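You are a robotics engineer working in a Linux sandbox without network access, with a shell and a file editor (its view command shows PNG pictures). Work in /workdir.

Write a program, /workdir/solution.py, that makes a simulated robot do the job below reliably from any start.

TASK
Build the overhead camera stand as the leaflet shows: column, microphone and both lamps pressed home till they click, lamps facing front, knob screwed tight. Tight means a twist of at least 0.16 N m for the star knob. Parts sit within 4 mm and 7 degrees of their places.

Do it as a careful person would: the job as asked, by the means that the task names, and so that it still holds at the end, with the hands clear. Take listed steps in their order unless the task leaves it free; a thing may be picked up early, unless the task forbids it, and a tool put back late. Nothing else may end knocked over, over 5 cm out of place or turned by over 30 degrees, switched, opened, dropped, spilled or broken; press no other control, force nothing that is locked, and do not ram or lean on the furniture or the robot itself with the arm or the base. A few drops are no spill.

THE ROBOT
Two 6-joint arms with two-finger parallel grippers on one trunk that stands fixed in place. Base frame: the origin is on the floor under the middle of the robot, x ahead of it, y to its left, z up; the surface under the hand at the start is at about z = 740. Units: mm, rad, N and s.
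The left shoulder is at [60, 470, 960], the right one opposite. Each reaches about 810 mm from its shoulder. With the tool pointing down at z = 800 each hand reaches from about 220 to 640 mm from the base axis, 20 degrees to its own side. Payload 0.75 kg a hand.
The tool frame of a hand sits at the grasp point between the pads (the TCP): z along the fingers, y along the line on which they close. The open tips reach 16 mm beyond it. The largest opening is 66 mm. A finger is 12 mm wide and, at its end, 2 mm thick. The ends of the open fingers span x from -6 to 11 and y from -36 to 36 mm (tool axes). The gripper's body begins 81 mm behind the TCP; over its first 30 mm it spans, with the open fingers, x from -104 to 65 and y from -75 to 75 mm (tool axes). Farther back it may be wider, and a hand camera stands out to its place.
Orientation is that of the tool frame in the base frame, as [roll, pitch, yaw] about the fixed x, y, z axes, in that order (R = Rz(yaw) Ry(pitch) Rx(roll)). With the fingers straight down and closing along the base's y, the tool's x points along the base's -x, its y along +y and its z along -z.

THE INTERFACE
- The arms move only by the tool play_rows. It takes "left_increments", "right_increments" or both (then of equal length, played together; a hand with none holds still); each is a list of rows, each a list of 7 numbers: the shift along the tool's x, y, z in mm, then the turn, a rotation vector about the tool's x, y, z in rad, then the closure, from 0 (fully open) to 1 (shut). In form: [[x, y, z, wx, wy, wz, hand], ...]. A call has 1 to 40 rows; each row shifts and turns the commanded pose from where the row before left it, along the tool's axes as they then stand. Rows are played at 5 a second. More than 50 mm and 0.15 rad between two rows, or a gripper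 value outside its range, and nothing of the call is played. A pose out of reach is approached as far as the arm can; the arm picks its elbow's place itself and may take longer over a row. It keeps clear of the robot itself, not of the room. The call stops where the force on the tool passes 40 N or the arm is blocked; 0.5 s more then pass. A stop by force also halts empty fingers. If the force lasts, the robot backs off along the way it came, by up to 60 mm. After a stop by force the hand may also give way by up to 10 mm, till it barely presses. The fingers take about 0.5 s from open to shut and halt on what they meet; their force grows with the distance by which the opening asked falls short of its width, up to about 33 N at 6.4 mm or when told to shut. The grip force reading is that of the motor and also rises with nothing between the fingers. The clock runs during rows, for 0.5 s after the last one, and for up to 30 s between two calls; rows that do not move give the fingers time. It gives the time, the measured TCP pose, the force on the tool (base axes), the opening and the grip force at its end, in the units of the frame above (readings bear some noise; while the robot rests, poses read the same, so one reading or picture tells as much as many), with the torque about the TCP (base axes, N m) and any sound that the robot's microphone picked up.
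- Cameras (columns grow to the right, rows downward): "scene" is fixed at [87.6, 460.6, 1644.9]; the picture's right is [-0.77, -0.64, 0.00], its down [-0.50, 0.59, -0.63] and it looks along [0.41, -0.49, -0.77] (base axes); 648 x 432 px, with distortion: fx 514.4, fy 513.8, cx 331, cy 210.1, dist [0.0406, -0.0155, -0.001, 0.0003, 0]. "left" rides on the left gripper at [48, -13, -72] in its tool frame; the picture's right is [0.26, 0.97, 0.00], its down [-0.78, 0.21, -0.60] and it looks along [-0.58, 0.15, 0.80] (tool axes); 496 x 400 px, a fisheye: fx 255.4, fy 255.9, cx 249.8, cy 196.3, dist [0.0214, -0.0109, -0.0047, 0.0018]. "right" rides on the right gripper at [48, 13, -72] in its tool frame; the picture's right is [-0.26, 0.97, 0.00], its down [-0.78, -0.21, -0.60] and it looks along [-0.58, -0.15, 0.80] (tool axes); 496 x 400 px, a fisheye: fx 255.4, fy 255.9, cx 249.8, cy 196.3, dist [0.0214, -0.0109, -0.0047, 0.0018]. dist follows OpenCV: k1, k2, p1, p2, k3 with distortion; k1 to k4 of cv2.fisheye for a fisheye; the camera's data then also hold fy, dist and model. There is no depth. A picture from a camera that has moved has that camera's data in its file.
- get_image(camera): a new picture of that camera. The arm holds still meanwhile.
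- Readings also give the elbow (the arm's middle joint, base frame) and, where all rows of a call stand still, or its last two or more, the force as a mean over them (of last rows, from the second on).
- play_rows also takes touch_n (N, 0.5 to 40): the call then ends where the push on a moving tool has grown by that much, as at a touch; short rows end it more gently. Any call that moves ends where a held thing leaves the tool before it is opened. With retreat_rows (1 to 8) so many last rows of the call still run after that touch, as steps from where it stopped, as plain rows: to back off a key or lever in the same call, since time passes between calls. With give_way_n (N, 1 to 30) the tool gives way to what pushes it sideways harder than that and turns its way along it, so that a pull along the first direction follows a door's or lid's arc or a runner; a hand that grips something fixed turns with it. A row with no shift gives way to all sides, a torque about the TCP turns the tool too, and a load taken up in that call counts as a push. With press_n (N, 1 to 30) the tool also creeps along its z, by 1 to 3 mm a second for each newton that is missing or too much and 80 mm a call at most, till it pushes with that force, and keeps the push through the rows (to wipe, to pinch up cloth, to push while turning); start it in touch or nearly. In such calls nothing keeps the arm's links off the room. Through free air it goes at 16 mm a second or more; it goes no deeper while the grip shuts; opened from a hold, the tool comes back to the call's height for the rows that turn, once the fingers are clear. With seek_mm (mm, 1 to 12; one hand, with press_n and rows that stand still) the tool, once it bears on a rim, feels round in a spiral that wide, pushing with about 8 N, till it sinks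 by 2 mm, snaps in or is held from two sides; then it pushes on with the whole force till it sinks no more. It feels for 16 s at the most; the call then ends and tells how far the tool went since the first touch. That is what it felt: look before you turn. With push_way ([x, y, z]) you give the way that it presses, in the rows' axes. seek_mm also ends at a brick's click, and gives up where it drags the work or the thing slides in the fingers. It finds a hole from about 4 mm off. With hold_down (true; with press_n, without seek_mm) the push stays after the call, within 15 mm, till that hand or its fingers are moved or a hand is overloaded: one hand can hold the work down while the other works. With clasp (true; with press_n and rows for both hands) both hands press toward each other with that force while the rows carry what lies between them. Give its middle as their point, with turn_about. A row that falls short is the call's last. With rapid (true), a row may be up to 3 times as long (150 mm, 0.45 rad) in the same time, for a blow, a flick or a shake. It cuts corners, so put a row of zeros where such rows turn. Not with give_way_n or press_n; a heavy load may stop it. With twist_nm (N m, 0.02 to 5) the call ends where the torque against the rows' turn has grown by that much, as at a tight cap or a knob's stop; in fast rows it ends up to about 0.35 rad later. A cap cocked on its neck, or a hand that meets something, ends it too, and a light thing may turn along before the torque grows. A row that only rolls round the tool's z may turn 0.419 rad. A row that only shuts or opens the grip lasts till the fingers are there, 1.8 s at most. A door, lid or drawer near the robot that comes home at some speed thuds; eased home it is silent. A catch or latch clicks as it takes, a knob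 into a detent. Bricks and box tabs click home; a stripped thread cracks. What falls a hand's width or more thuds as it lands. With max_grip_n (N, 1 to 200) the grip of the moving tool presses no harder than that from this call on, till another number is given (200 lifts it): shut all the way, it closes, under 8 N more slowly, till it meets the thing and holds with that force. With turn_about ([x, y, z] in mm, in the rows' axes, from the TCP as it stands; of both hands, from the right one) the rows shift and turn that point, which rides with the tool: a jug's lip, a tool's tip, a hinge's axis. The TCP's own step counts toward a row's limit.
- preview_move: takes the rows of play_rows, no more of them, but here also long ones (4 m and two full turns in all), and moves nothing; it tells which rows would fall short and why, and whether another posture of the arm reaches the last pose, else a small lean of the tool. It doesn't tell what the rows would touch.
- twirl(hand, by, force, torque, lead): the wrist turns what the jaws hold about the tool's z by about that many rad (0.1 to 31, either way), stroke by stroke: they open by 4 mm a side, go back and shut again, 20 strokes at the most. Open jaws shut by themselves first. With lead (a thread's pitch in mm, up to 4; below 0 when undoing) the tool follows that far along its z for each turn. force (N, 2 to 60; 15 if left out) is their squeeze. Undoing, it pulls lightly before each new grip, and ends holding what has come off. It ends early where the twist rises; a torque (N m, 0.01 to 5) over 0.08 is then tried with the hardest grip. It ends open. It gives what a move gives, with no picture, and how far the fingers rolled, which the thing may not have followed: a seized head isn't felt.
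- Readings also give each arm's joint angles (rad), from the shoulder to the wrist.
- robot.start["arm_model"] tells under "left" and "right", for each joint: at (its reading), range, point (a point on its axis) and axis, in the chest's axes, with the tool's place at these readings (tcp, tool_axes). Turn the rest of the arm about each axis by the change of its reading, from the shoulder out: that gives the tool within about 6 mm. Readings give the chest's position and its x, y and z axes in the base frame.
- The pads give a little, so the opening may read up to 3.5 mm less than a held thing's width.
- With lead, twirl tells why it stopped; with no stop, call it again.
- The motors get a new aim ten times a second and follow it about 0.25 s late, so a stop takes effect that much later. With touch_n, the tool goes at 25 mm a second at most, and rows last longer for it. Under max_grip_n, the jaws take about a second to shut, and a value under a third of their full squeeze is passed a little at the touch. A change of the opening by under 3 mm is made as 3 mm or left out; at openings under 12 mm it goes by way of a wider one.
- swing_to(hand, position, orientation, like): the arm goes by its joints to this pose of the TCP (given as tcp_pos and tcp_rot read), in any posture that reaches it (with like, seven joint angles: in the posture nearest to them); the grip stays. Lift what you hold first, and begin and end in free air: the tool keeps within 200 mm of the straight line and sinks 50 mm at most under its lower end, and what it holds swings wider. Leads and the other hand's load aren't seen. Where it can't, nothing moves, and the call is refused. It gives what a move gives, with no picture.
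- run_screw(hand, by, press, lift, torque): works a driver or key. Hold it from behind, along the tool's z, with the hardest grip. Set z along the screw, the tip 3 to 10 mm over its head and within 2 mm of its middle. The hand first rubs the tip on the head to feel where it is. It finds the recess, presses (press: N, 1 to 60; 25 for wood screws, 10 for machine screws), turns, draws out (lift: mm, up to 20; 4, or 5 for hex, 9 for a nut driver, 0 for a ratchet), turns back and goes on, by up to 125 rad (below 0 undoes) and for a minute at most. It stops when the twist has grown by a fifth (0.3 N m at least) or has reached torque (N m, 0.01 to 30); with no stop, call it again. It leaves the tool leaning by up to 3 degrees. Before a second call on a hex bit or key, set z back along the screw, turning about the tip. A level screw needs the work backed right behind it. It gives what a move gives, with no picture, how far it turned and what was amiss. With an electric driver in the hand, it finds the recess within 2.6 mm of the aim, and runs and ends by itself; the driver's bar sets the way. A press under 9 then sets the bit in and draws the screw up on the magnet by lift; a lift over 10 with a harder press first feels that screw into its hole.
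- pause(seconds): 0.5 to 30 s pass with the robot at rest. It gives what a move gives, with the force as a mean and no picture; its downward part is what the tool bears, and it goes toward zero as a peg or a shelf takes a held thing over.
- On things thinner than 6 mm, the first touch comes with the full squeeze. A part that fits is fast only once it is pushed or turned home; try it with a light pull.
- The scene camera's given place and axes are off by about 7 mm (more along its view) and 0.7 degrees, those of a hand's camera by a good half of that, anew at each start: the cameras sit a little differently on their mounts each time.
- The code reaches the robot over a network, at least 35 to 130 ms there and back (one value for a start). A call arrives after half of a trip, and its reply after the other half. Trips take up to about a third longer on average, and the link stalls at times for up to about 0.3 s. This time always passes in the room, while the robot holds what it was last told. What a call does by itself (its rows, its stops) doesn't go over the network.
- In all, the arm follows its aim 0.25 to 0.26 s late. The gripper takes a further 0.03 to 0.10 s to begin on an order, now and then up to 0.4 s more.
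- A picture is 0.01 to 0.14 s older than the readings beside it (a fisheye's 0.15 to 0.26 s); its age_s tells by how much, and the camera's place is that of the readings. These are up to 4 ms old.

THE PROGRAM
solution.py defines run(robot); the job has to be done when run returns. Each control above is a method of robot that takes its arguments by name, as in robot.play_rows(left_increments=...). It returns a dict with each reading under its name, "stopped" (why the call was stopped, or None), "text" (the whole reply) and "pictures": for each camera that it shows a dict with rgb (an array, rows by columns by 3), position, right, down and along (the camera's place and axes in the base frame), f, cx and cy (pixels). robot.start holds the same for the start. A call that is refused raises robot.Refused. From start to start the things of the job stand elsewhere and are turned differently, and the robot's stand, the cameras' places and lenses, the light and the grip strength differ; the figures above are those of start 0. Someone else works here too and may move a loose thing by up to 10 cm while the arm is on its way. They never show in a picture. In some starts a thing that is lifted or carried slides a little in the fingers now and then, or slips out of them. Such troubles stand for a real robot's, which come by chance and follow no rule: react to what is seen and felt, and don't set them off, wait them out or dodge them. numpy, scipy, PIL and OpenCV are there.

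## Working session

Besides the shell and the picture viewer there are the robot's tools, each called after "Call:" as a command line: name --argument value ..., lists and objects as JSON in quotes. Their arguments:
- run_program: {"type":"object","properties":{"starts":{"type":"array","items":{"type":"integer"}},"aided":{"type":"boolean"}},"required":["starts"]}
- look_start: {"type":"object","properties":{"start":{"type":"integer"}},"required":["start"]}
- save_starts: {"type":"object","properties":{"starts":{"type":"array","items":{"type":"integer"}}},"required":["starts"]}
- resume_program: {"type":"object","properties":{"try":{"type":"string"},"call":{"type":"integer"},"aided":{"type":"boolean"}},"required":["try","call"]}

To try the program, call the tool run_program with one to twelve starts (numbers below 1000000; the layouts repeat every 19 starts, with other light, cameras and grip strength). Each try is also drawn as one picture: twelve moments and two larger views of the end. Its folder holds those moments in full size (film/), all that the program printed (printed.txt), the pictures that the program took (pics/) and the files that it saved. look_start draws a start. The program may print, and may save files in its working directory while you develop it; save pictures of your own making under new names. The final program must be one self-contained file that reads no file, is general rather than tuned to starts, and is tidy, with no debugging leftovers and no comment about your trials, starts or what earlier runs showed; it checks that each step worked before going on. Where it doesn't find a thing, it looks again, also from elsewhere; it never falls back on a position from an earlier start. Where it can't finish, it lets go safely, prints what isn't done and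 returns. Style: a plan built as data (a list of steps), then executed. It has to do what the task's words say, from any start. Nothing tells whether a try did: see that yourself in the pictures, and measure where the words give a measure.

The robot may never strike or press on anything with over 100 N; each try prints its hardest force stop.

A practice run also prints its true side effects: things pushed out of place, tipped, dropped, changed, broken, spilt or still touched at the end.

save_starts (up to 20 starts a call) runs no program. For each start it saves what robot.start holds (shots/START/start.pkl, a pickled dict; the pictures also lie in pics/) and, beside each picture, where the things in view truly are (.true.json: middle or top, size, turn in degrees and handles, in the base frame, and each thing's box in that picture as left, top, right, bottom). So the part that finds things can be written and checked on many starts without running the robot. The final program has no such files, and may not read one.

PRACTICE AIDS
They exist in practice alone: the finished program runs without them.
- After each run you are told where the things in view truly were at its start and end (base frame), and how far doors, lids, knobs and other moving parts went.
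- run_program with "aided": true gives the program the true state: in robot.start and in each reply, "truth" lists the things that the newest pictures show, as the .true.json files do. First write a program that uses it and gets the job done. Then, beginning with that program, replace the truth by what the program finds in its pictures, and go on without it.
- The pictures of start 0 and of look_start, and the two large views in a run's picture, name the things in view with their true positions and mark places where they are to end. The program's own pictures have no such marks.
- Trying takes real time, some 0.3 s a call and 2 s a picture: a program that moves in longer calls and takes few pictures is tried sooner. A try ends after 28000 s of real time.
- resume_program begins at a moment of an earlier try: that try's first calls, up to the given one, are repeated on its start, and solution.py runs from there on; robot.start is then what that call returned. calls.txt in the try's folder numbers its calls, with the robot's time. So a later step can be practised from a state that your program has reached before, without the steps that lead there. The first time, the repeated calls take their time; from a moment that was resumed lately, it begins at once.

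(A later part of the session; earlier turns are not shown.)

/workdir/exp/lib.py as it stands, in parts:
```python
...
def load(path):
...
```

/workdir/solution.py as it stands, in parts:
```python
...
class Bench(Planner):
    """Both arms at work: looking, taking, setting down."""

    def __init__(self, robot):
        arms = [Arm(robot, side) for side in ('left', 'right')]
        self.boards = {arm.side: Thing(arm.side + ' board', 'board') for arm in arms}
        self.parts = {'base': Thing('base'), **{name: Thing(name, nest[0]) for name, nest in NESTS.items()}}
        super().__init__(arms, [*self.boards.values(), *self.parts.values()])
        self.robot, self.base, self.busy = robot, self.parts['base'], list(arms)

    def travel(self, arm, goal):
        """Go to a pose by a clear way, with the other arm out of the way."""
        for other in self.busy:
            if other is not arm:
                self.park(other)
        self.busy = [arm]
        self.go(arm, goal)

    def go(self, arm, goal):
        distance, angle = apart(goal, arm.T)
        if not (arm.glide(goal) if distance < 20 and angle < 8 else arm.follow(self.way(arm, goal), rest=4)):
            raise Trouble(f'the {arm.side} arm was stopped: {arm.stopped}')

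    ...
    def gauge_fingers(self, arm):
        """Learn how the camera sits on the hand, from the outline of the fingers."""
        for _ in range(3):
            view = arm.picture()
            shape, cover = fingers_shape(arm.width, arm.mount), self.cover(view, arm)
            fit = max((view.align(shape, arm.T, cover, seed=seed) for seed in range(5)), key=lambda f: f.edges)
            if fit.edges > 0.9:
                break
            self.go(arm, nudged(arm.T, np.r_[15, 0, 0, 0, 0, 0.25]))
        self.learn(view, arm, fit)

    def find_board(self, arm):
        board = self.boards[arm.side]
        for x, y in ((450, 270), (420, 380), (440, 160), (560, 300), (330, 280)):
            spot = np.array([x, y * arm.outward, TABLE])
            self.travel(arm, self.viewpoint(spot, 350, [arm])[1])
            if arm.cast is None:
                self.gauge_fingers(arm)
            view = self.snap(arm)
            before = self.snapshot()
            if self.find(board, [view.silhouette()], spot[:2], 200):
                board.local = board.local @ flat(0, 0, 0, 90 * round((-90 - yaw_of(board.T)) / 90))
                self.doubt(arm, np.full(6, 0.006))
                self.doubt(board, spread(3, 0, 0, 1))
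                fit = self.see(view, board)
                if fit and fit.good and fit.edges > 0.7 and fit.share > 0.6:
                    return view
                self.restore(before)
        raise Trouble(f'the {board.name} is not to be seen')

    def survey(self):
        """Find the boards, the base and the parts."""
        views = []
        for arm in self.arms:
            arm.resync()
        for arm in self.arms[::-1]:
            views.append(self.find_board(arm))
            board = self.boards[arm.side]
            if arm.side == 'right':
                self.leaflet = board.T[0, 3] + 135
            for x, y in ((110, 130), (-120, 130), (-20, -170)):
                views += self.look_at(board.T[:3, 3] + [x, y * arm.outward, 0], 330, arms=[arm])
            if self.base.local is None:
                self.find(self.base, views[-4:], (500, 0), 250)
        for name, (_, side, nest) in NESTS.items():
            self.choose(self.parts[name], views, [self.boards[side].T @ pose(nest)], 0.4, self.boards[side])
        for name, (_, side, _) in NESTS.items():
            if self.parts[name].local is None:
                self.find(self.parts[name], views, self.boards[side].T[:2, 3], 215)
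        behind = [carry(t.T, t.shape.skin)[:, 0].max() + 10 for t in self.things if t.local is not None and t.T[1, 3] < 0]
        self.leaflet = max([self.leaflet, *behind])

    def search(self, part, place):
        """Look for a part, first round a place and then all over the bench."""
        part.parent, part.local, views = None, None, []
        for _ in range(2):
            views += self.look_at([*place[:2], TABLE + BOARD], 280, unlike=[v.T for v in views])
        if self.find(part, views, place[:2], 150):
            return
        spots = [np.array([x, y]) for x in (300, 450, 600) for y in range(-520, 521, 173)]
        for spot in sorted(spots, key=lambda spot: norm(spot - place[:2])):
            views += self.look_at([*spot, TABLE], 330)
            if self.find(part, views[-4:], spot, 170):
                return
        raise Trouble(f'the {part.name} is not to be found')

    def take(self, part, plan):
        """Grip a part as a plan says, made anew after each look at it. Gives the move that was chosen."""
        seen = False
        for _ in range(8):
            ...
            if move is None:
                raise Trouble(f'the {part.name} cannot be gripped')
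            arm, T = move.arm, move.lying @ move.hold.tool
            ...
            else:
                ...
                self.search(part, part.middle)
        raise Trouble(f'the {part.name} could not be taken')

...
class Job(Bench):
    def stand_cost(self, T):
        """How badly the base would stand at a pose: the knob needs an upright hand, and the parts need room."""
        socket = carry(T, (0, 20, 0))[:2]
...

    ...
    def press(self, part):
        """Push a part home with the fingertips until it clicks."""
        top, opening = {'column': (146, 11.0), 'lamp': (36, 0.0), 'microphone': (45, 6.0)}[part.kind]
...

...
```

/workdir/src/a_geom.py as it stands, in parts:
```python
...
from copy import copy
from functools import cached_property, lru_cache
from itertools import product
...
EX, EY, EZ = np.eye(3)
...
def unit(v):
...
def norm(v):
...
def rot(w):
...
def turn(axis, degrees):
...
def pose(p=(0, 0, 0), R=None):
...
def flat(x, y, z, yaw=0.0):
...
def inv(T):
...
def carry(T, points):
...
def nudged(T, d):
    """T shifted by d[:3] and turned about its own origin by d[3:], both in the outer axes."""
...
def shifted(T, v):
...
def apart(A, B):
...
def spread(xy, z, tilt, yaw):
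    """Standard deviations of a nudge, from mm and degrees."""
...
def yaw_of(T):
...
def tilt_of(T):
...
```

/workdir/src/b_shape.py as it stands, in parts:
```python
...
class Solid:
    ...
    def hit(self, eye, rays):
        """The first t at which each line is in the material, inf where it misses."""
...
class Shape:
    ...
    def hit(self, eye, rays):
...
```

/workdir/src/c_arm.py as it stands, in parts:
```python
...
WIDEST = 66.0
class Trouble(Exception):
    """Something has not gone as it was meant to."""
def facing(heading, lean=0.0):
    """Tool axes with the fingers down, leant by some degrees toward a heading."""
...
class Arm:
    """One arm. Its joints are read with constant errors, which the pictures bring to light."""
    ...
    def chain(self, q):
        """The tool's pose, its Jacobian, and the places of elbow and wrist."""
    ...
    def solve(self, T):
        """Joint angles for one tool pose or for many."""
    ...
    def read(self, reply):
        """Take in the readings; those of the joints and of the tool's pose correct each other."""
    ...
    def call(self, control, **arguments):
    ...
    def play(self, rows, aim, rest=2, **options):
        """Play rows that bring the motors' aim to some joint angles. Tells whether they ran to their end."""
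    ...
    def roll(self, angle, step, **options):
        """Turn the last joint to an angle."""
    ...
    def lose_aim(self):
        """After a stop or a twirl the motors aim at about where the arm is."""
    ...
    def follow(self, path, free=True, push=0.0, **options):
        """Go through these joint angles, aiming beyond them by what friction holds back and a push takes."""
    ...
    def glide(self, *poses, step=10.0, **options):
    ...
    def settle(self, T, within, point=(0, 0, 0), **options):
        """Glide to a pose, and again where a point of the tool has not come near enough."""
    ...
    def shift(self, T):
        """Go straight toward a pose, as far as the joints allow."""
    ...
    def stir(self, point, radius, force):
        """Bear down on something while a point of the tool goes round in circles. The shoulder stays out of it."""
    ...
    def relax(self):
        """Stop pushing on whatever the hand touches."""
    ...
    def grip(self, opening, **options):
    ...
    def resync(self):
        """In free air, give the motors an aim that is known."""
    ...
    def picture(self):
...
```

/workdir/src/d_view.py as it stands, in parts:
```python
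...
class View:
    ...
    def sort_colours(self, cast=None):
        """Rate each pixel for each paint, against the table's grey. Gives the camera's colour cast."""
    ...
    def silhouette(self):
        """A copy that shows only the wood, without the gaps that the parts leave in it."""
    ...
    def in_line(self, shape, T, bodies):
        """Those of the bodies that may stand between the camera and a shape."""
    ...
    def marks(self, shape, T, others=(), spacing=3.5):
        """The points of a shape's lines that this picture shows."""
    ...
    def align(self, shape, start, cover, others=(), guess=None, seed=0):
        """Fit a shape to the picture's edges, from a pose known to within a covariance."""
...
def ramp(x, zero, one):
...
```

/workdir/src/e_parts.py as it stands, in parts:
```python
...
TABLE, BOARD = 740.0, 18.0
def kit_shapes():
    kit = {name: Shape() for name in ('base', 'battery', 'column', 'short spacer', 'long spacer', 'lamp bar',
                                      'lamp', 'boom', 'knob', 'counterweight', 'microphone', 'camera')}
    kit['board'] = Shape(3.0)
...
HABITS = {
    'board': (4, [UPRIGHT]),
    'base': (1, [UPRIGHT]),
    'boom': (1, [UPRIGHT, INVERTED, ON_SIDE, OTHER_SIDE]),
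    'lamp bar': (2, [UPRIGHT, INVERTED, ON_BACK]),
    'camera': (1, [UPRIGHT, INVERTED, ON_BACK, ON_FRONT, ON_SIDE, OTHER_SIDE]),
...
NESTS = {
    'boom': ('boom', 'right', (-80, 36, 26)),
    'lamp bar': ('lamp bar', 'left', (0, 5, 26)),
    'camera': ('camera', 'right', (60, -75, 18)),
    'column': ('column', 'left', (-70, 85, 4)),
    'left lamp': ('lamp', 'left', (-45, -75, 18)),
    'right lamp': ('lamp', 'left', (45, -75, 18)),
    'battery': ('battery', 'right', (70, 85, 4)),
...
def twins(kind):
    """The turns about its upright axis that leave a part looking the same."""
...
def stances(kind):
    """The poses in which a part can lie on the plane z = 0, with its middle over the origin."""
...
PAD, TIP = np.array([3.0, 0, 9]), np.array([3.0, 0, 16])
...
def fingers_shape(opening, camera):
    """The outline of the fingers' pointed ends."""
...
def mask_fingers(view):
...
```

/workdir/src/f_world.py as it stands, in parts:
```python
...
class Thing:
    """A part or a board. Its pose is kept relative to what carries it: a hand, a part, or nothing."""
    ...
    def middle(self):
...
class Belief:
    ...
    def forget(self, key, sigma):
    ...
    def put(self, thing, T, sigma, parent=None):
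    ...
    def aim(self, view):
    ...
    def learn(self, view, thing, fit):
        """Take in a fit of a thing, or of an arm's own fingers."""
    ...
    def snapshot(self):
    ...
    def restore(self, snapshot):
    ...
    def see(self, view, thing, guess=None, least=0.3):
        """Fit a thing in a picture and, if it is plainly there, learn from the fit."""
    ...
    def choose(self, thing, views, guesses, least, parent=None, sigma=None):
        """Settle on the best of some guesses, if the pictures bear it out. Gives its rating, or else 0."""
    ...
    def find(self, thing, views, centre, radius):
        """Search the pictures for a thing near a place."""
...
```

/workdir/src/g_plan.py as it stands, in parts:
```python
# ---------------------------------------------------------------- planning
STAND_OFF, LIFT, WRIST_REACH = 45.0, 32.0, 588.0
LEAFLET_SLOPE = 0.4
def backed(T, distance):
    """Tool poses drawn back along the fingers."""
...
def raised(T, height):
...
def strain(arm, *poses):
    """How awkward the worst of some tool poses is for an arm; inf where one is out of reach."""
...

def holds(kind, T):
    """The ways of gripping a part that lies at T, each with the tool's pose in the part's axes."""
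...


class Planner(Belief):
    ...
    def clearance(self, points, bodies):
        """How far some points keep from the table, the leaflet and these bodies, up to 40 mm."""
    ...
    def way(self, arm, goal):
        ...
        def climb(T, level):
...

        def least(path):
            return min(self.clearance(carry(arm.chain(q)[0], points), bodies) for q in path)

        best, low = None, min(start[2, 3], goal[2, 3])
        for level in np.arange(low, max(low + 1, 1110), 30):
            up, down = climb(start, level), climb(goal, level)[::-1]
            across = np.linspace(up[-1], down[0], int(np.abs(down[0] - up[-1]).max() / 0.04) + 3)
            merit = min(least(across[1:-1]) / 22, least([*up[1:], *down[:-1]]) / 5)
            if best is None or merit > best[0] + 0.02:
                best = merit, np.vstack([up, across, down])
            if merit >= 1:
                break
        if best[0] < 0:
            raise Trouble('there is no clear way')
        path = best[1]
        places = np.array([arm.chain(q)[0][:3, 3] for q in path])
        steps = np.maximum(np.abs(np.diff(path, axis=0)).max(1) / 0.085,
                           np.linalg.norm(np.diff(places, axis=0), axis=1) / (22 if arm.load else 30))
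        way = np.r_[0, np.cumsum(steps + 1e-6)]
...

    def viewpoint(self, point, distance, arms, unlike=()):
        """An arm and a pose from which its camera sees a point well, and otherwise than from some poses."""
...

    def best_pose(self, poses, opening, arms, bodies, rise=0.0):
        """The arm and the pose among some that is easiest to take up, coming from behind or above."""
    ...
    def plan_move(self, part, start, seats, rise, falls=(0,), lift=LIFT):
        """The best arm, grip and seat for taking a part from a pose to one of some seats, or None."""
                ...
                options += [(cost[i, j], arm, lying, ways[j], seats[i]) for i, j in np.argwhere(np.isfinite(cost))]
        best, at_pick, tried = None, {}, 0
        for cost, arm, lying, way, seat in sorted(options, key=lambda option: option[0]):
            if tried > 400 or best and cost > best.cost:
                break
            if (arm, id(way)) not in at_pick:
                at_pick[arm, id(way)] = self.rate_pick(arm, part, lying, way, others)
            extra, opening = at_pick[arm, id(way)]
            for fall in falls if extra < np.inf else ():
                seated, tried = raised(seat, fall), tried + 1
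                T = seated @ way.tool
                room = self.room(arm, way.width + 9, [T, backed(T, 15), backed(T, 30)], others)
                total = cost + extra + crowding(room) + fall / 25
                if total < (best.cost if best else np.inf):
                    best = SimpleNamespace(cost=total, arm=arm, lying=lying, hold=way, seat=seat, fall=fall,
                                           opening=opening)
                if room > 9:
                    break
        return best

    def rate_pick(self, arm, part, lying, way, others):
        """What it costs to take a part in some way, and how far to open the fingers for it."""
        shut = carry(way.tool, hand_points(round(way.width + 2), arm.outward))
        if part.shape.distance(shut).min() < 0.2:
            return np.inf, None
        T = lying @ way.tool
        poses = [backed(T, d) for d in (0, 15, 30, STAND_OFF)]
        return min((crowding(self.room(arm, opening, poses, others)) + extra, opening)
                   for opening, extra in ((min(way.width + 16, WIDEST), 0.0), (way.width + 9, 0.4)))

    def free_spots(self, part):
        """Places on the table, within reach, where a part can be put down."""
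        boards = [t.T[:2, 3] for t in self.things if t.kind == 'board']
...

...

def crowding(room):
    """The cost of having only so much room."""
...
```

```bash
cd /workdir && python3 - <<'E'
p='src/g_plan.py'; s=open(p).read()
a=s.index("        def least(path):"); b=s.index("    def viewpoint(")
s=s[:a]+'''        def least(path):
            return min(self.clearance(carry(arm.chain(q)[0], points), bodies) for q in path)

        best, low = (-np.inf,), min(start[2, 3], goal[2, 3])
        for level in np.arange(low, max(low + 1, 1130), 25):
            up, down = climb(start, level), climb(goal, level)[::-1]
            across = np.linspace(up[-1], down[0], int(np.abs(down[0] - up[-1]).max() / 0.03) + 3)
            over, ends = least(across), least([*up[1:], *down[:-1]])
            merit = min(over / BERTH, 1) + min(ends / 6, 1)
            if merit > best[0] + 0.02:
                best = merit, min(over, ends), (up, across, down)
            if over >= BERTH and ends > min(5, least([up[0], down[-1]]) - 1):
                break
        if best[1] < -4:
            raise Trouble('there is no clear way')
        return np.vstack([paced(arm, leg, step) for leg, step in zip(best[2], (20, 26 if arm.load else 34, 20))])

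'''+s[b:]
s=s.replace("STAND_OFF, LIFT, WRIST_REACH = 45.0, 32.0, 588.0","STAND_OFF, LIFT, BERTH, WRIST_REACH = 45.0, 32.0, 28.0, 588.0")
s=s.replace('''def holds(kind, T):''','''def paced(arm, path, step):
    """Joint angles spread along a path, so that the tool starts and ends gently."""
    places = np.array([arm.chain(q)[0][:3, 3] for q in path])
    lengths = np.maximum(np.abs(np.diff(path, axis=0)).max(1) / 0.1,
                         np.linalg.norm(np.diff(places, axis=0), axis=1) / step)
    way = np.r_[0, np.cumsum(lengths + 1e-6)]
    count = int(1.15 * way[-1] + 2 * min(way[-1], 1)) + 1
    shares = (1 - np.cos(np.arange(1, count + 1) * np.pi / count)) / 2
    return np.stack([np.interp(shares * way[-1], way, joint) for joint in path.T], 1)


def crowding(room):
    """The cost of having only so much room."""
    return np.inf if room < 1.5 else float(2.5 * ramp(room, 10, 1.5) ** 2)


def holds(kind, T):''')
s=s[:s.rindex("def crowding(room):")]
a=s.index("        best, at_pick, tried = None, {}, 0"); b=s.index("    def rate_pick(")
s=s[:a]+'''        best, at_pick, tried = None, {}, 0
        for cost, arm, lying, way, seat in sorted(options, key=lambda option: option[0]):
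            if tried > 300 or best and cost > best.cost:
                break
            if (arm, id(way)) not in at_pick:
                at_pick[arm, id(way)] = self.rate_pick(arm, part, lying, way, others)
            extra, opening = at_pick[arm, id(way)]
            if cost + extra < (best.cost if best else np.inf):
                tried, T = tried + 1, seat @ way.tool
                cost += extra + self.rate_release(arm, T, way.width, falls, others)[0]
                cost += 1.5 * self.blind(arm, raised(T, rise), raised(seat, rise - 14)[:3, 3], others)
                if cost < (best.cost if best else np.inf):
                    best = SimpleNamespace(cost=cost, arm=arm, lying=lying, hold=way, seat=seat, opening=opening)
        return best

    def blind(self, arm, T, point, bodies):
        """Whether something stands between a hand's camera and a point."""
        eye = carry(T, arm.mount[:3, 3])
        return any(shape.hit(carry(inv(U), eye), [point - eye] @ U[:3, :3]).min() < 0.8 for shape, U in bodies)

    def rate_release(self, arm, T, width, falls, others):
        """What it costs to let a part go at a tool pose, or from one of some heights above it, and that height."""
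        best = np.inf, 0.0
        for fall in falls:
            room = self.room(arm, width + 9, [backed(raised(T, fall), d) for d in (0, 15, 30)], others)
            best = min(best, (crowding(room) + fall / 25, fall))
            if room > 9:
                break
        return best

'''+s[b:]
a=s.index("    def free_spots(")
s=s[:a]+'''    def rests(self, part):
        """Poses in which a part can be put down on a free spot of the table."""
        left, right = [t.T[:2, 3] for t in self.things if t.kind == 'board']
        front, bodies, spots = min(left[0], right[0]), self.bodies(part), []
        grid = product(np.arange(max(front - 170, 260), front + 200, 20), np.arange(right[1] - 190, left[1] + 190, 20))
        ring = np.array([[0, 0, 0], *[twin[:3, 0] for twin in twins('knob')]]) * part.shape.size / 2
        for spot in sorted((np.array([x, y, TABLE]) for x, y in grid), key=lambda spot: norm(spot - part.middle)):
            if all(norm(spot - other) > 110 for other in spots) and self.clearance(spot + ring + 41 * EZ, bodies) > 39:
                spots.append(spot)
        return [flat(*spot, yaw) @ stance for spot in spots[:6] for number, stance in enumerate(stances(part.kind))
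                for yaw in (range(0, 360, 45) if number or HABITS[part.kind][0] else [0])]

    def plan_detour(self, part, seats, rise, falls):
        """A first move that puts a part down so that a second can take it to its seat, or None."""
        best = None
        for rest in self.rests(part):
            first = self.plan_move(part, part.T, [rest @ twin for twin in twins(part.kind)], 30)
            if first and (not best or first.cost < best.cost):
                second = self.plan_move(part, first.seat, seats, rise, falls)
                first.cost += second.cost + 0.5 * (tilt_of(rest) > 10) if second else np.inf
                if first.cost < (best.cost if best else np.inf):
                    best = first
        return best

    def plan_rest(self, arm):
        """Where an arm can put down what it holds, upright if it may be."""
        part = arm.load
        rests = np.array([rest @ twin for rest in self.rests(part) for twin in twins(part.kind)]).reshape(-1, 4, 4)
        poses = rests @ inv(part.local)
        costs = strain(arm, poses, raised(poses, 30)) + 1 - rests[:, 2, 2]
        for i in np.argsort(costs)[:200]:
            if np.isfinite(costs[i] + self.rate_release(arm, poses[i], arm.width, (0, 5), self.bodies(part))[0]):
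                return rests[i]
        raise Trouble(f'there is no place for the {part.name}')


'''
open(p,'w').write(s)
E
cat > src/h_job.py <<'E'
# ---------------------------------------------------------------- looking and handling
SLIDES = spread(0.3, 0.3, 0.5, 0.5), np.r_[4, 1, 4, 0.04, 0.17, 0.04], np.r_[9, 1.5, 9, 0.1, 0.4, 0.1]
SHIFTS = spread(0.25, 0.05, 0.03, 0.15), spread(4, 0.3, 0.3, 3)


class Bench(Planner):
    """Both arms at work: looking, taking, setting down."""

    def __init__(self, robot):
        arms = [Arm(robot, side) for side in ('left', 'right')]
        self.boards = {arm.side: Thing(arm.side + ' board', 'board') for arm in arms}
        self.parts = {'base': Thing('base'), **{name: Thing(name, nest[0]) for name, nest in NESTS.items()}}
        super().__init__(arms, [*self.boards.values(), *self.parts.values()])
        self.base, self.busy = self.parts['base'], list(arms)

    def travel(self, arm, goal):
        """Go to a pose by a clear way, with the other arm out of the way."""
        for other in self.busy:
            if other is not arm:
                self.park(other)
        self.busy = [arm]
        self.go(arm, goal)

    def go(self, arm, goal):
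        arm.resync()
        distance, angle = apart(goal, arm.T)
        if not (arm.glide(goal) if distance < 20 and angle < 8 else arm.follow(self.way(arm, goal), rest=3)):
            raise Trouble(f'the {arm.side} arm was stopped')

    def park(self, arm):
        self.go(arm, pose((330, 500 * arm.outward, 1030), facing(0)))

    def snap(self, arm):
        view = arm.picture()
        mask_fingers(view)
        arm.cast = view.sort_colours(arm.cast)
        self.doubt(arm, np.full(6, 0.0012))
        return view

    def look(self, arm, *watched):
        """Take a picture and learn from all that is known in it. Its fits tell what was seen."""
        view = self.snap(arm)
        view.fits = {}
        near = [t for t in self.things if t.known and not isinstance(t.parent, Arm) and
                (t in watched or norm(t.middle - view.T[:3, 3]) < 260 + 1.2 * t.shape.size)]
        loose = sorted((t for t in near if t.root is not self.base), key=lambda t: -t.shape.size)
        for thing in loose:
            if thing not in watched:
                self.see(view, thing, least=0.45)
        self.track_stand(view, [t for t in near if t not in loose], watched)
        for thing in watched:
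            if thing in loose:
                self.track(view, [thing], [partial(self.doubt, thing, sigma) for sigma in SHIFTS])
        if arm.load:
            self.track(view, [arm.load], [partial(self.doubt, arm.load, sigma, arm.load.pivot) for sigma in SLIDES])
        return view

    def track(self, view, things, doubts):
        """Fit things, with more and more doubt of their poses until they fit well. Gives how well they do."""
        before, best = self.snapshot(), (-1.0, None, {})
        for doubt in doubts:
            doubt()
            fits = {t: fit for t in things for fit in [self.see(view, t)] if fit}
            counts = np.array([fit.count for fit in fits.values()])
            edges = counts @ [fit.edges * fit.good for fit in fits.values()] / max(counts.sum(), 1)
            if edges > best[0] + 0.05:
                best = edges, self.snapshot() if edges else before, fits
            self.restore(before)
            if not fits or edges > 0.72:
                break
        self.restore(best[1])
        self.aim(view)
        view.fits.update({t: fit for t, fit in best[2].items() if fit.good})
        return best[0]

    def track_stand(self, view, parts, watched):
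        """Follow the stand by those of its parts that show best; a picture that belies it is marked."""
        def steady():
            self.doubt(self.base, SHIFTS[0])
            for part in parts:
                if part.seat:
                    self.doubt(part, part.seat.play / 10)

        def shaken():
            base = self.base.T
            self.put(self.base, flat(*base[:2, 3], TABLE, yaw_of(base)), SHIFTS[1])
            for part in parts:
                if part.seat:
                    self.put(part, part.seat.on(part.parent), part.seat.play, part.parent)

        self.aim(view)
        counts = {t: view.marks(t.shape, t.T, view.in_line(t.shape, t.T, self.bodies(t))).weight.sum() for t in parts}
        shown = sorted((t for t in parts if counts[t] > 25), key=lambda t: -counts[t] * (1 + (t is self.base)))
        shown = [t for i, t in enumerate(shown) if i < 4 or t in watched]
        edges = self.track(view, shown, [steady, shaken])
        view.belied = sum(counts[t] for t in shown) > 200 and edges < 0.25

    def look_at(self, point, distance, *watched, arms=None, unlike=()):
        arms = arms or [arm for arm in self.arms if not arm.load]
        arm, T = self.viewpoint(np.array(point, float), distance, arms, unlike)
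        if arm is None:
            return []
        self.travel(arm, T)
        arm.grip(WIDEST)
        return [self.look(arm, *watched)]

    def gauge_fingers(self, arm):
        """Learn how the camera sits on the hand, from the outline of the fingers."""
        for _ in range(3):
            view = arm.picture()
            shape, cover = fingers_shape(arm.width, arm.mount), self.cover(view, arm)
            fit = max((view.align(shape, arm.T, cover, seed=seed) for seed in range(5)), key=lambda f: f.edges)
            if fit.edges > 0.9:
                break
            self.go(arm, nudged(arm.T, np.r_[15, 0, 0, 0, 0, 0.25]))
        self.learn(view, arm, fit)

    def find_board(self, arm):
        board = self.boards[arm.side]
        for x, y in ((450, 270), (420, 380), (440, 160), (560, 300), (330, 280)):
            spot = np.array([x, y * arm.outward, TABLE])
            self.travel(arm, self.viewpoint(spot, 350, [arm])[1])
            if arm.cast is None:
                self.gauge_fingers(arm)
            view = self.snap(arm)
            before = self.snapshot()
            if self.find(board, [view.silhouette()], spot[:2], 200):
                board.local = board.local @ flat(0, 0, 0, 90 * round((-90 - yaw_of(board.T)) / 90))
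                self.doubt(arm, np.full(6, 0.006))
                self.doubt(board, spread(3, 0, 0, 1))
                fit = self.see(view, board)
                if fit and fit.good and fit.edges > 0.7 and fit.share > 0.6:
                    return view
                self.restore(before)
        raise Trouble(f'the {board.name} is not to be seen')

    def survey(self):
        """Find the boards, the base and the parts."""
        views = []
        for arm in self.arms[::-1]:
            views.append(self.find_board(arm))
            board = self.boards[arm.side]
            if arm.side == 'right':
                self.leaflet = board.T[0, 3] + 135
            for x, y in ((110, 130), (-120, 130), (-20, -170)):
                views += self.look_at(board.T[:3, 3] + [x, y * arm.outward, 0], 330, arms=[arm])
            if not self.base.known:
                self.find(self.base, views[-4:], (500, 0), 250)
        for name, (_, side, nest) in NESTS.items():
            board, part = self.boards[side], self.parts[name]
            part.place = carry(board.T, nest)
            self.choose(part, views, [board.T @ pose(nest)], 0.4, board, spread(1.5, 0.7, 0.7, 2))
        for name, (_, side, _) in NESTS.items():
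            if not self.parts[name].known:
                self.find(self.parts[name], views, self.boards[side].T[:2, 3], 215)
        for part in self.parts.values():
            if not part.known:
                self.search(part)
        behind = [carry(t.T, t.shape.skin)[:, 0].max() + 10 for t in self.things if t.T[1, 3] < 0]
        self.leaflet = max([self.leaflet, *behind])

    def search(self, part):
        """Look for a part, first round its last place and then all over the bench."""
        place, views = part.middle[:2] if part.known else part.place[:2], []
        part.seat = None
        for _ in range(2):
            views += self.look_at([*place, TABLE + BOARD], 300, unlike=[v.T for v in views])
        if self.find(part, views, place, 150):
            return
        spots = [np.array([x, y]) for x in (300, 450, 600) for y in range(-520, 521, 173)]
        for spot in sorted(spots, key=lambda spot: norm(spot - place)):
            views += self.look_at([*spot, TABLE], 330)
            if self.find(part, views[-4:], spot, 170):
                return
        raise Trouble(f'the {part.name} is not to be found')

    def take(self, part, plan):
        """Grip a part as a plan says, made anew after each look at it. Gives the move that was chosen."""
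        seen = False
        for _ in range(8):
            if not part.known:
                self.search(part)
            move = plan()
            if move is None:
                self.search(part)
                raise Trouble(f'the {part.name} cannot be gripped')
            arm, T = move.arm, move.lying @ move.hold.tool
            distance, angle = apart(backed(T, STAND_OFF), arm.T)
            if seen and distance < 14 and angle < 12:
                if self.close_on(part, move):
                    return move
                seen = False
            else:
                self.travel(arm, backed(T, STAND_OFF))
                arm.grip(WIDEST)
                seen = part in self.look(arm, part).fits
            if not seen:
                self.search(part)
        raise Trouble(f'the {part.name} could not be taken')

    def close_on(self, part, move):
        arm, hold = move.arm, move.hold
        part.local = part.local @ inv(part.T) @ move.lying
        arm.grip(move.opening)
        arm.settle(backed(part.T @ hold.tool, 22), 3.0)
        if part not in self.look(arm, part).fits:
            arm.shift(backed(arm.T, 25))
            return False
        arm.settle(part.T @ hold.tool, 2.2, PAD, step=7)
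        local = inv(arm.T) @ part.T
        arm.grip(0.0)
        if not -5 < arm.width - hold.width < 3:
            arm.grip(move.opening)
            arm.shift(backed(arm.T, STAND_OFF))
            return False
        if part is not self.base:
            centre, across = carry(local, hold.centre), local[:3, :3] @ hold.tool[:3, 1]
            if hold.round:
                across = unit(EY - local[1, 2] * local[:3, 2])
            R = rot(np.cross(across, EY)) @ local[:3, :3]
            part.parent, part.local, part.pivot = arm, pose(centre * [1, 0, 1] - R @ hold.centre, R), hold.centre
            self.forget(part, np.full(6, 1e-3))
            self.doubt(part, np.r_[1.2, 0.6, 1.2, np.radians([1, 2.5, 1])], part.pivot)
            arm.load, part.seat = part, None
        return True

    def let_go(self, arm):
        """Open the fingers, draw back, and open them wide if there is room."""
        part, width = arm.load, arm.width
        arm.relax()
        if part:
            self.put(part, part.T, spread(1.5, 2, 1.5, 3))
            arm.load, part.pivot = None, np.zeros(3)
        arm.grip(min(width + 11, WIDEST))
        arm.shift(backed(arm.T, 32))
        self.widen(arm)

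    def widen(self, arm):
        for opening in (WIDEST, 50.0, 30.0):
            if opening > arm.opening and self.room(arm, opening, [arm.T], self.bodies()) > 5:
                arm.grip(opening)

    def set_down(self, arm, rest):
        part = arm.load
        self.travel(arm, raised(rest, 20) @ inv(part.local))
        self.look(arm, part)
        arm.glide(raised(rest, -2) @ inv(part.local), step=5, free=False)
        self.let_go(arm)
        self.look(arm, part)

    def recover(self):
        """After trouble, get both hands empty and into free air."""
        for arm in self.arms:
            part = arm.load
            if part and arm.empty:
                part.place, part.parent, part.local, part.pivot, arm.load = part.middle, None, None, np.zeros(3), None
            elif part:
                self.set_down(arm, self.plan_rest(arm))
            if not arm.load and self.room(arm, arm.width, [arm.T], self.bodies()) < 12:
                self.let_go(arm)


E
cat > src/i_job.py <<'E'
# ---------------------------------------------------------------- the job
class Seat:
    """A part's place on its carrier. Heights count from there: at `over` the part is clear of the carrier, at
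    `entry` it meets the rim of the fit, at `rest` it bears before it is pressed or screwed, and from `fall`
    it may be let slide where the hand can't follow. Its play is in mm, degrees of tilt and degrees of turn."""

    def __init__(self, carrier, place, over, entry, rest=0.0, fall=0, play=(0.5, 1.0, 2.0)):
        self.carrier, self.place = carrier, np.array(place, float)
        self.over, self.entry, self.rest, self.falls = over, entry, rest, range(0, fall + 1, 6)
        self.inside = max(entry - 4.5, (entry + rest) / 2)
        self.play = spread(play[0], 0.7, *play[1:])

    def on(self, carrier, height=0.0, aside=(0, 0)):
        return carrier.T @ pose(self.place + (*aside, height))

    def miss(self, carrier, part):
        return carry(inv(self.on(carrier)), part.T[:3, 3])


SEATS = {
    'battery': Seat('base', (50, -45, 18), 15, 15, play=(1.0, 1.0, 2.5)),
    'column': Seat('base', (0, 20, 18), 34, 34, 1.0, play=(0.2, 0.3, 0.4)),
    'short spacer': Seat('column', (0, 0, 34), 126, 112, fall=42),
    'lamp bar': Seat('column', (0, 0, 56), 104, 90, fall=24, play=(0.5, 1.8, 2.2)),
    'left lamp': Seat('lamp bar', (-78, 0, 12), 8, 8, 1.5),
    'right lamp': Seat('lamp bar', (78, 0, 12), 8, 8, 1.5),
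    'long spacer': Seat('column', (0, 0, 82), 78, 64, fall=12),
    'boom': Seat('column', (0, 0, 122), 38, 24, play=(0.5, 1.8, 2.2)),
    'knob': Seat('column', (0, 0, 148), 12, 12, 7.6),
    'counterweight': Seat('boom', (0, 59.5, 12), 17.5, 17.5),
    'microphone': Seat('boom', (0, -55.3, 12), 8, 8, 1.5),
    'camera': Seat('boom', (0, -113, 4), 23, 12, play=(1.2, 1.0, 2.0)),
}

# For each kind that clicks home: the height at which the fingertips press it, and their opening.
PRESSES = {'column': (146, 11.0), 'lamp': (36, 0.0), 'microphone': (45, 6.0)}
ASIDES = (0, 0), (0, 0), (2.5, 0), (-2.5, 0), (0, 2.5), (0, -2.5), (3, 3), (-3, -3), (3, -3), (-3, 3)
TIGHT, PITCH, STROKE = 0.25, 1.25, 2.1

PLAN = [
    ('find', 'base'),
    ('site', 'base'),
    ('fit', 'battery'),
    ('fit', 'column'),
    ('press', 'column'),
    ('fit', 'short spacer'),
    ('fit', 'lamp bar'),
    ('fit', 'left lamp'),
    ('press', 'left lamp'),
    ('fit', 'right lamp'),
    ('press', 'right lamp'),
    ('fit', 'long spacer'),
    ('fit', 'boom'),
    ('fit', 'knob'),
    ('tighten', 'knob'),
    ('fit', 'counterweight'),
    ('fit', 'microphone'),
    ('press', 'microphone'),
    ('fit', 'camera'),
]


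class Job(Bench):

    def execute(self, plan):
        """Do the steps in their order, each with a few tries. Gives those that are left undone."""
        for done, (action, name) in enumerate(plan):
            for _ in range(5):
                if self.attempt(getattr(self, 'do_' + action), self.parts[name]):
                    break
                self.attempt(self.recover)
            else:
                return plan[done:]
        return []

    def attempt(self, action, *arguments):
        try:
            action(*arguments)
        except (Trouble, ValueError) as trouble:
            print('Trouble:', trouble)
            return False
        return True

    def do_find(self, _):
        self.survey()

    def stand_cost(self, T):
        """How badly the base would stand at a pose: the knob needs an upright hand, and the parts need room."""
        socket = carry(T, SEATS['column'].place)[:2]
        near, far = sorted(norm(socket - arm.shoulder[:2]) for arm in self.arms)
        skin = self.base.shape.skin
        rim = carry(T, skin[(skin[:, 2] == 16) & (np.abs(skin[:, :2]) > [79, 69]).any(1)])
        room = min(shape.distance(carry(inv(U), rim)).min() for shape, U in self.bodies(self.base))
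        edge = self.boards['right'].T[0, 3] - 195 - rim[:, 0].min()
        faults = np.array([(near - 532) / 12, (far - 590) / 45, (28 - room) / 12, edge / 8])
        return (np.maximum(faults, 0) ** 2).sum() + 50 * (room < 4)

    def better_site(self):
        """The next shift that brings the base to a better place, or None."""
        here = self.base.T
        ways = [np.array([x, y, 0.0]) for x in range(24, -241, -12) for y in range(-120, 121, 12)]
        costs = [self.stand_cost(shifted(here, way)) + norm(way * [1, 2.5, 0]) / 250 for way in ways]
        way = ways[int(np.argmin(costs))]
        return way * min(1.0, 80 / norm(way)) if self.stand_cost(here) > min(costs) + 0.4 else None

    def plan_drag(self):
        base, way, options = self.base, self.better_site(), []
        ways = holds('base', base.T) if way is not None else []
        for arm, hold in product(self.arms, ways):
            T = base.T @ hold.tool
            cost = strain(arm, T, backed(T, STAND_OFF), shifted(T, way))
            if np.isfinite(cost):
                extra, opening = self.rate_pick(arm, base, base.T, hold, self.bodies(base))
                firm = abs(T[:3, 1] @ unit(way)) > 0.7
                cost += extra + 4 * (not firm) + 0.1 * np.abs(arm.solve(T) - arm.joints).sum()
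                options.append(SimpleNamespace(cost=cost, arm=arm, lying=base.T, hold=hold, opening=opening,
                                               way=way if firm else way * min(1.0, 40 / norm(way))))
        return min((o for o in options if np.isfinite(o.cost)), key=lambda o: o.cost, default=None)

    def do_site(self, base):
        """Draw the base by its socket to where both arms can work on it."""
        for _ in range(8):
            if self.better_site() is None:
                return
            move = self.take(base, self.plan_drag)
            arm = move.arm
            local = inv(arm.T) @ base.T
            arm.glide(shifted(arm.T, move.way), free=False, push=arm.give(7 * unit(move.way)))
            moved = arm.T @ local
            self.put(base, flat(*moved[:2, 3], TABLE, yaw_of(moved)), spread(5, 0.3, 0.1, 4))
            self.let_go(arm)
            if base not in self.look(arm, base).fits:
                self.search(base)

    def do_fit(self, part):
        """Take a part, if need be by way of a rest on the table, and put it in its seat."""
        seat = SEATS[part.name]
        carrier = self.parts[seat.carrier]

        def threaded():
            miss = seat.miss(carrier, part)
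            return norm(miss[:2]) < 6 and -5 < miss[2] < seat.over + 5 and tilt_of(part.T) < 15

        def plan():
            seats = [seat.on(carrier) @ twin for twin in twins(part.kind)]
            if threaded():
                seats = [min(seats, key=lambda T: apart(T, part.T)[1])]
            move = self.plan_move(part, part.T, seats, seat.over + 12, seat.falls)
            return move or self.plan_detour(part, seats, seat.over + 12, seat.falls)

        for arm in self.arms:
            arm.heard = ''
        for _ in range(4):
            if part.seat:
                return
            move = self.take(part, plan)
            arm = move.arm
            if not threaded():
                arm.glide(raised(arm.T, LIFT), step=8, free=False)
            self.look(arm, part)
            if apart(move.seat, seat.on(carrier))[0] > 30:
                self.set_down(arm, move.seat)
                continue
            twin = min(twins(part.kind), key=lambda twin: apart(carrier.T @ twin, move.seat)[1])
            Fitting(self, arm, seat, twin).run(threaded())
            top = max(seat.miss(carrier, part)[2], seat.rest) + 4
            self.let_go(arm)
            self.confirm(part, arm, np.arange(seat.rest, top, 5))
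        raise Trouble(f'the {part.name} could not be fitted')

    def confirm(self, part, arm, heights):
        """See that a part is in its seat, at the first of some heights; if not, see where it is."""
        seat = SEATS[part.name]
        carrier = self.parts[seat.carrier]
        self.put(part, seat.on(carrier, heights[0]), np.maximum(seat.play, spread(1, 2, 1, 2)), carrier)
        part.seat, views = None, [self.look(arm, carrier)]
        for _ in range(3):
            guesses = [seat.on(carrier, height) for height in heights]
            if self.choose(part, views, guesses, 0.24, carrier, np.maximum(seat.play, spread(1.2, 2.2, 1.2, 2))):
                miss, angle = seat.miss(carrier, part), apart(part.T, carrier.T)[1]
                if norm(miss[:2]) < 4 and abs(miss[2] - heights[0]) < 4.5 and angle < 7:
                    part.seat = seat
                    if part.kind == 'column':
                        self.put(part, seat.on(carrier), seat.play, carrier)
                    return
                if len(views) > 1:
                    raise Trouble(f'the {part.name} is not down in its seat')
            views += self.look_at(part.middle, 190, carrier, unlike=[view.T for view in views])
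        self.search(part)
        raise Trouble(f'the {part.name} has left its seat')

    def reach_over(self, part, point, height, leans, opening):
        """Bring a point of a hand above a part, look, and give the arm and the tool's pose in the part's axes."""
        turns = [facing(heading, lean) for heading in range(-180, 180, 10) for lean in leans]
        poses = np.array([pose(carry(part.T, height * EZ) - R @ point, R) for R in turns])
        arm, T = self.best_pose(poses, opening, self.arms, self.bodies(part), 28)
        if arm is None:
            raise Trouble(f'the {part.name} is out of reach')
        hold = inv(part.T) @ T
        self.travel(arm, raised(T, 28))
        self.widen(arm)
        if self.look(arm, part).belied:
            self.search(self.base)
            raise Trouble('the stand has moved')
        arm.grip(opening)
        return arm, hold

    def clicked(self):
        return any(sound in arm.heard for arm in self.arms for sound in ('snap', 'click'))

    def do_press(self, part):
        """Push a part home with the fingertips until it clicks."""
        if not part.seat:
            self.do_fit(part)
        top, opening = PRESSES[part.kind]
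        for _ in range(3):
            if self.clicked():
                return
            arm, hold = self.reach_over(part, TIP, top, range(0, 41, 5), opening)
            arm.settle(raised(part.T @ hold, 6), 1.5, TIP, step=6)
            touch = arm.solve(part.T @ hold)
            give = arm.give(-EZ)
            for forces in ((0, 0, 0, 4, 8, 12), (15, 18, 21), (24, 27, 29), (32, 35, 38, 41)):
                if not arm.follow([touch + give * force for force in forces], free=False) or self.clicked():
                    break
            arm.relax()
            arm.shift(raised(arm.T, 28))
            self.widen(arm)
            self.confirm(part, arm, [0.0])
        if not self.clicked():
            print(f'The {part.name} is down in its seat, but no click was heard.')

    def do_tighten(self, knob):
        """Spin the knob down with a light grip, then twist it tight; a second twist must not move it on."""
        if not knob.seat:
            self.do_fit(knob)
        seat, spin = SEATS['knob'], True
        for _ in range(8):
            arm, hold = self.reach_over(knob, TIP * EZ, 12, [0], 46.0)
            arm.settle(knob.T @ hold, 1.5, step=6)
            tight = False
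            if spin:
                spin = not self.spin(arm)
            else:
                reply = arm.call('twirl', hand=arm.side, by=3.0, force=20.0, torque=TIGHT, lead=PITCH)
                arm.read(reply)
                arm.lose_aim()
                tips = carry(inv(seat.on(knob.parent)), carry(arm.T, TIP))[2]
                tight = 'twist' in arm.stopped and tips > 2
            arm.shift(raised(arm.T, 28))
            self.widen(arm)
            self.put(knob, seat.on(knob.parent, 3), spread(0.5, 3, 0.5, 1), knob.parent)
            self.look(arm, knob, self.parts['boom'])
            if tight:
                return self.confirm(knob, arm, [0.0, 5.0])
        raise Trouble('the knob does not come tight')

    def spin(self, arm):
        """Turn what is between the fingers by some strokes. Tells whether it has begun to bind."""
        opening, bound = arm.opening, False
        for _ in range(5):
            arm.roll(-STROKE, 0.4)
            arm.grip(0.0, max_grip_n=10.0)
            bound = not arm.roll(STROKE, 0.3, twist_nm=0.1)
            arm.grip(opening, max_grip_n=200.0)
            if bound:
                break
        return bound

    def clear_off(self):
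        for arm in self.arms:
            self.attempt(self.park, arm)


class Fitting:
    """The way of one held part into its seat."""

    def __init__(self, bench, arm, seat, twin):
        self.bench, self.arm, self.seat, self.twin = bench, arm, seat, twin
        self.part, self.carrier = arm.load, bench.parts[seat.carrier]

    def tool(self, height, aside=(0, 0)):
        return self.seat.on(self.carrier, height, aside) @ self.twin @ inv(self.part.local)

    @property
    def miss(self):
        return self.seat.miss(self.carrier, self.part)

    def look(self):
        return self.bench.look(self.arm, self.part, self.carrier)

    def run(self, threaded):
        arm, seat = self.arm, self.seat
        if not threaded:
            self.come_over()
        for aside in ASIDES:
            if self.miss[2] > seat.inside:
                if self.miss[2] < seat.entry + 3 and not self.rise():
                    return
                self.line_up(aside)
                arm.glide(self.tool(seat.entry + 3, aside), self.tool(max(seat.entry - 8, seat.rest - 3), aside),
                          step=3, free=False)
            depth = self.depth()
            self.sink(depth)
            self.look()
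            if self.miss[2] < min(seat.inside, depth + 5) or self.miss[2] < seat.inside and aside != ASIDES[0]:
                return
        arm.shift(raised(arm.T, seat.over + 12 - self.miss[2]))
        raise Trouble(f'the {self.part.name} would not go in')

    def come_over(self):
        for _ in range(3):
            self.bench.travel(self.arm, self.tool(self.seat.over + 12))
            if not self.look().belied:
                return
            self.bench.search(self.bench.base)
        raise Trouble('the stand is not where it is looked for')

    def rise(self):
        """Lift the part off the rim. Tells whether it comes, as it doesn't once a thread has it."""
        height = self.miss[2]
        self.arm.glide(raised(self.arm.T, 7), step=4, free=False)
        return self.seat.rest < 5 or self.miss[2] > height + 2.5

    def line_up(self, aside):
        for _ in range(3):
            self.arm.glide(self.tool(self.seat.entry + 5, aside), step=6)
            self.look()
            if norm(self.miss[:2] - aside) < 2.5 and apart(self.tool(0), self.arm.T)[1] < 2:
                break

    def depth(self):
        """The height down to which the hand can take the part."""
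        bench, seat = self.bench, self.seat
        return seat.rest + bench.rate_release(self.arm, self.tool(0), self.arm.width, seat.falls,
                                              bench.bodies(self.part))[1]

    def sink(self, depth):
        """Lower the part along the line that it has found, and stir where it sticks."""
        arm, seat, stirs = self.arm, self.seat, 0
        stuck = self.miss[2] > seat.inside - 1
        for _ in range(12):
            height = self.miss[2]
            if height < min(depth + 2.5, seat.inside - 1) or stuck and stirs == 2:
                break
            if stuck:
                arm.stir(self.part.local[:3, 3], 1.6 + 0.5 * stirs, 5.0)
                stuck = self.miss[2] > min(height - 3, seat.inside - 1)
                stirs = stirs + 1 if stuck else 0
            else:
                goal = max(height - (10 if height > seat.entry - 12 else 30), depth - 2)
                arm.glide(self.tool(goal, self.miss[:2]), step=6, free=False)
                stuck = self.miss[2] > goal + 5
        arm.relax()


def run(robot):
    job = Job(robot)
    undone = job.execute(PLAN)
    job.clear_off()
    print('Not done: ' + ', '.join(f'{action} the {name}' for action, name in undone) if undone else 'All is done.')
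E
sed -i 's/from functools import cached_property, lru_cache/from functools import cached_property, lru_cache, partial/; /^from collections import namedtuple/d' src/a_geom.py
```

```text
(no output)
```

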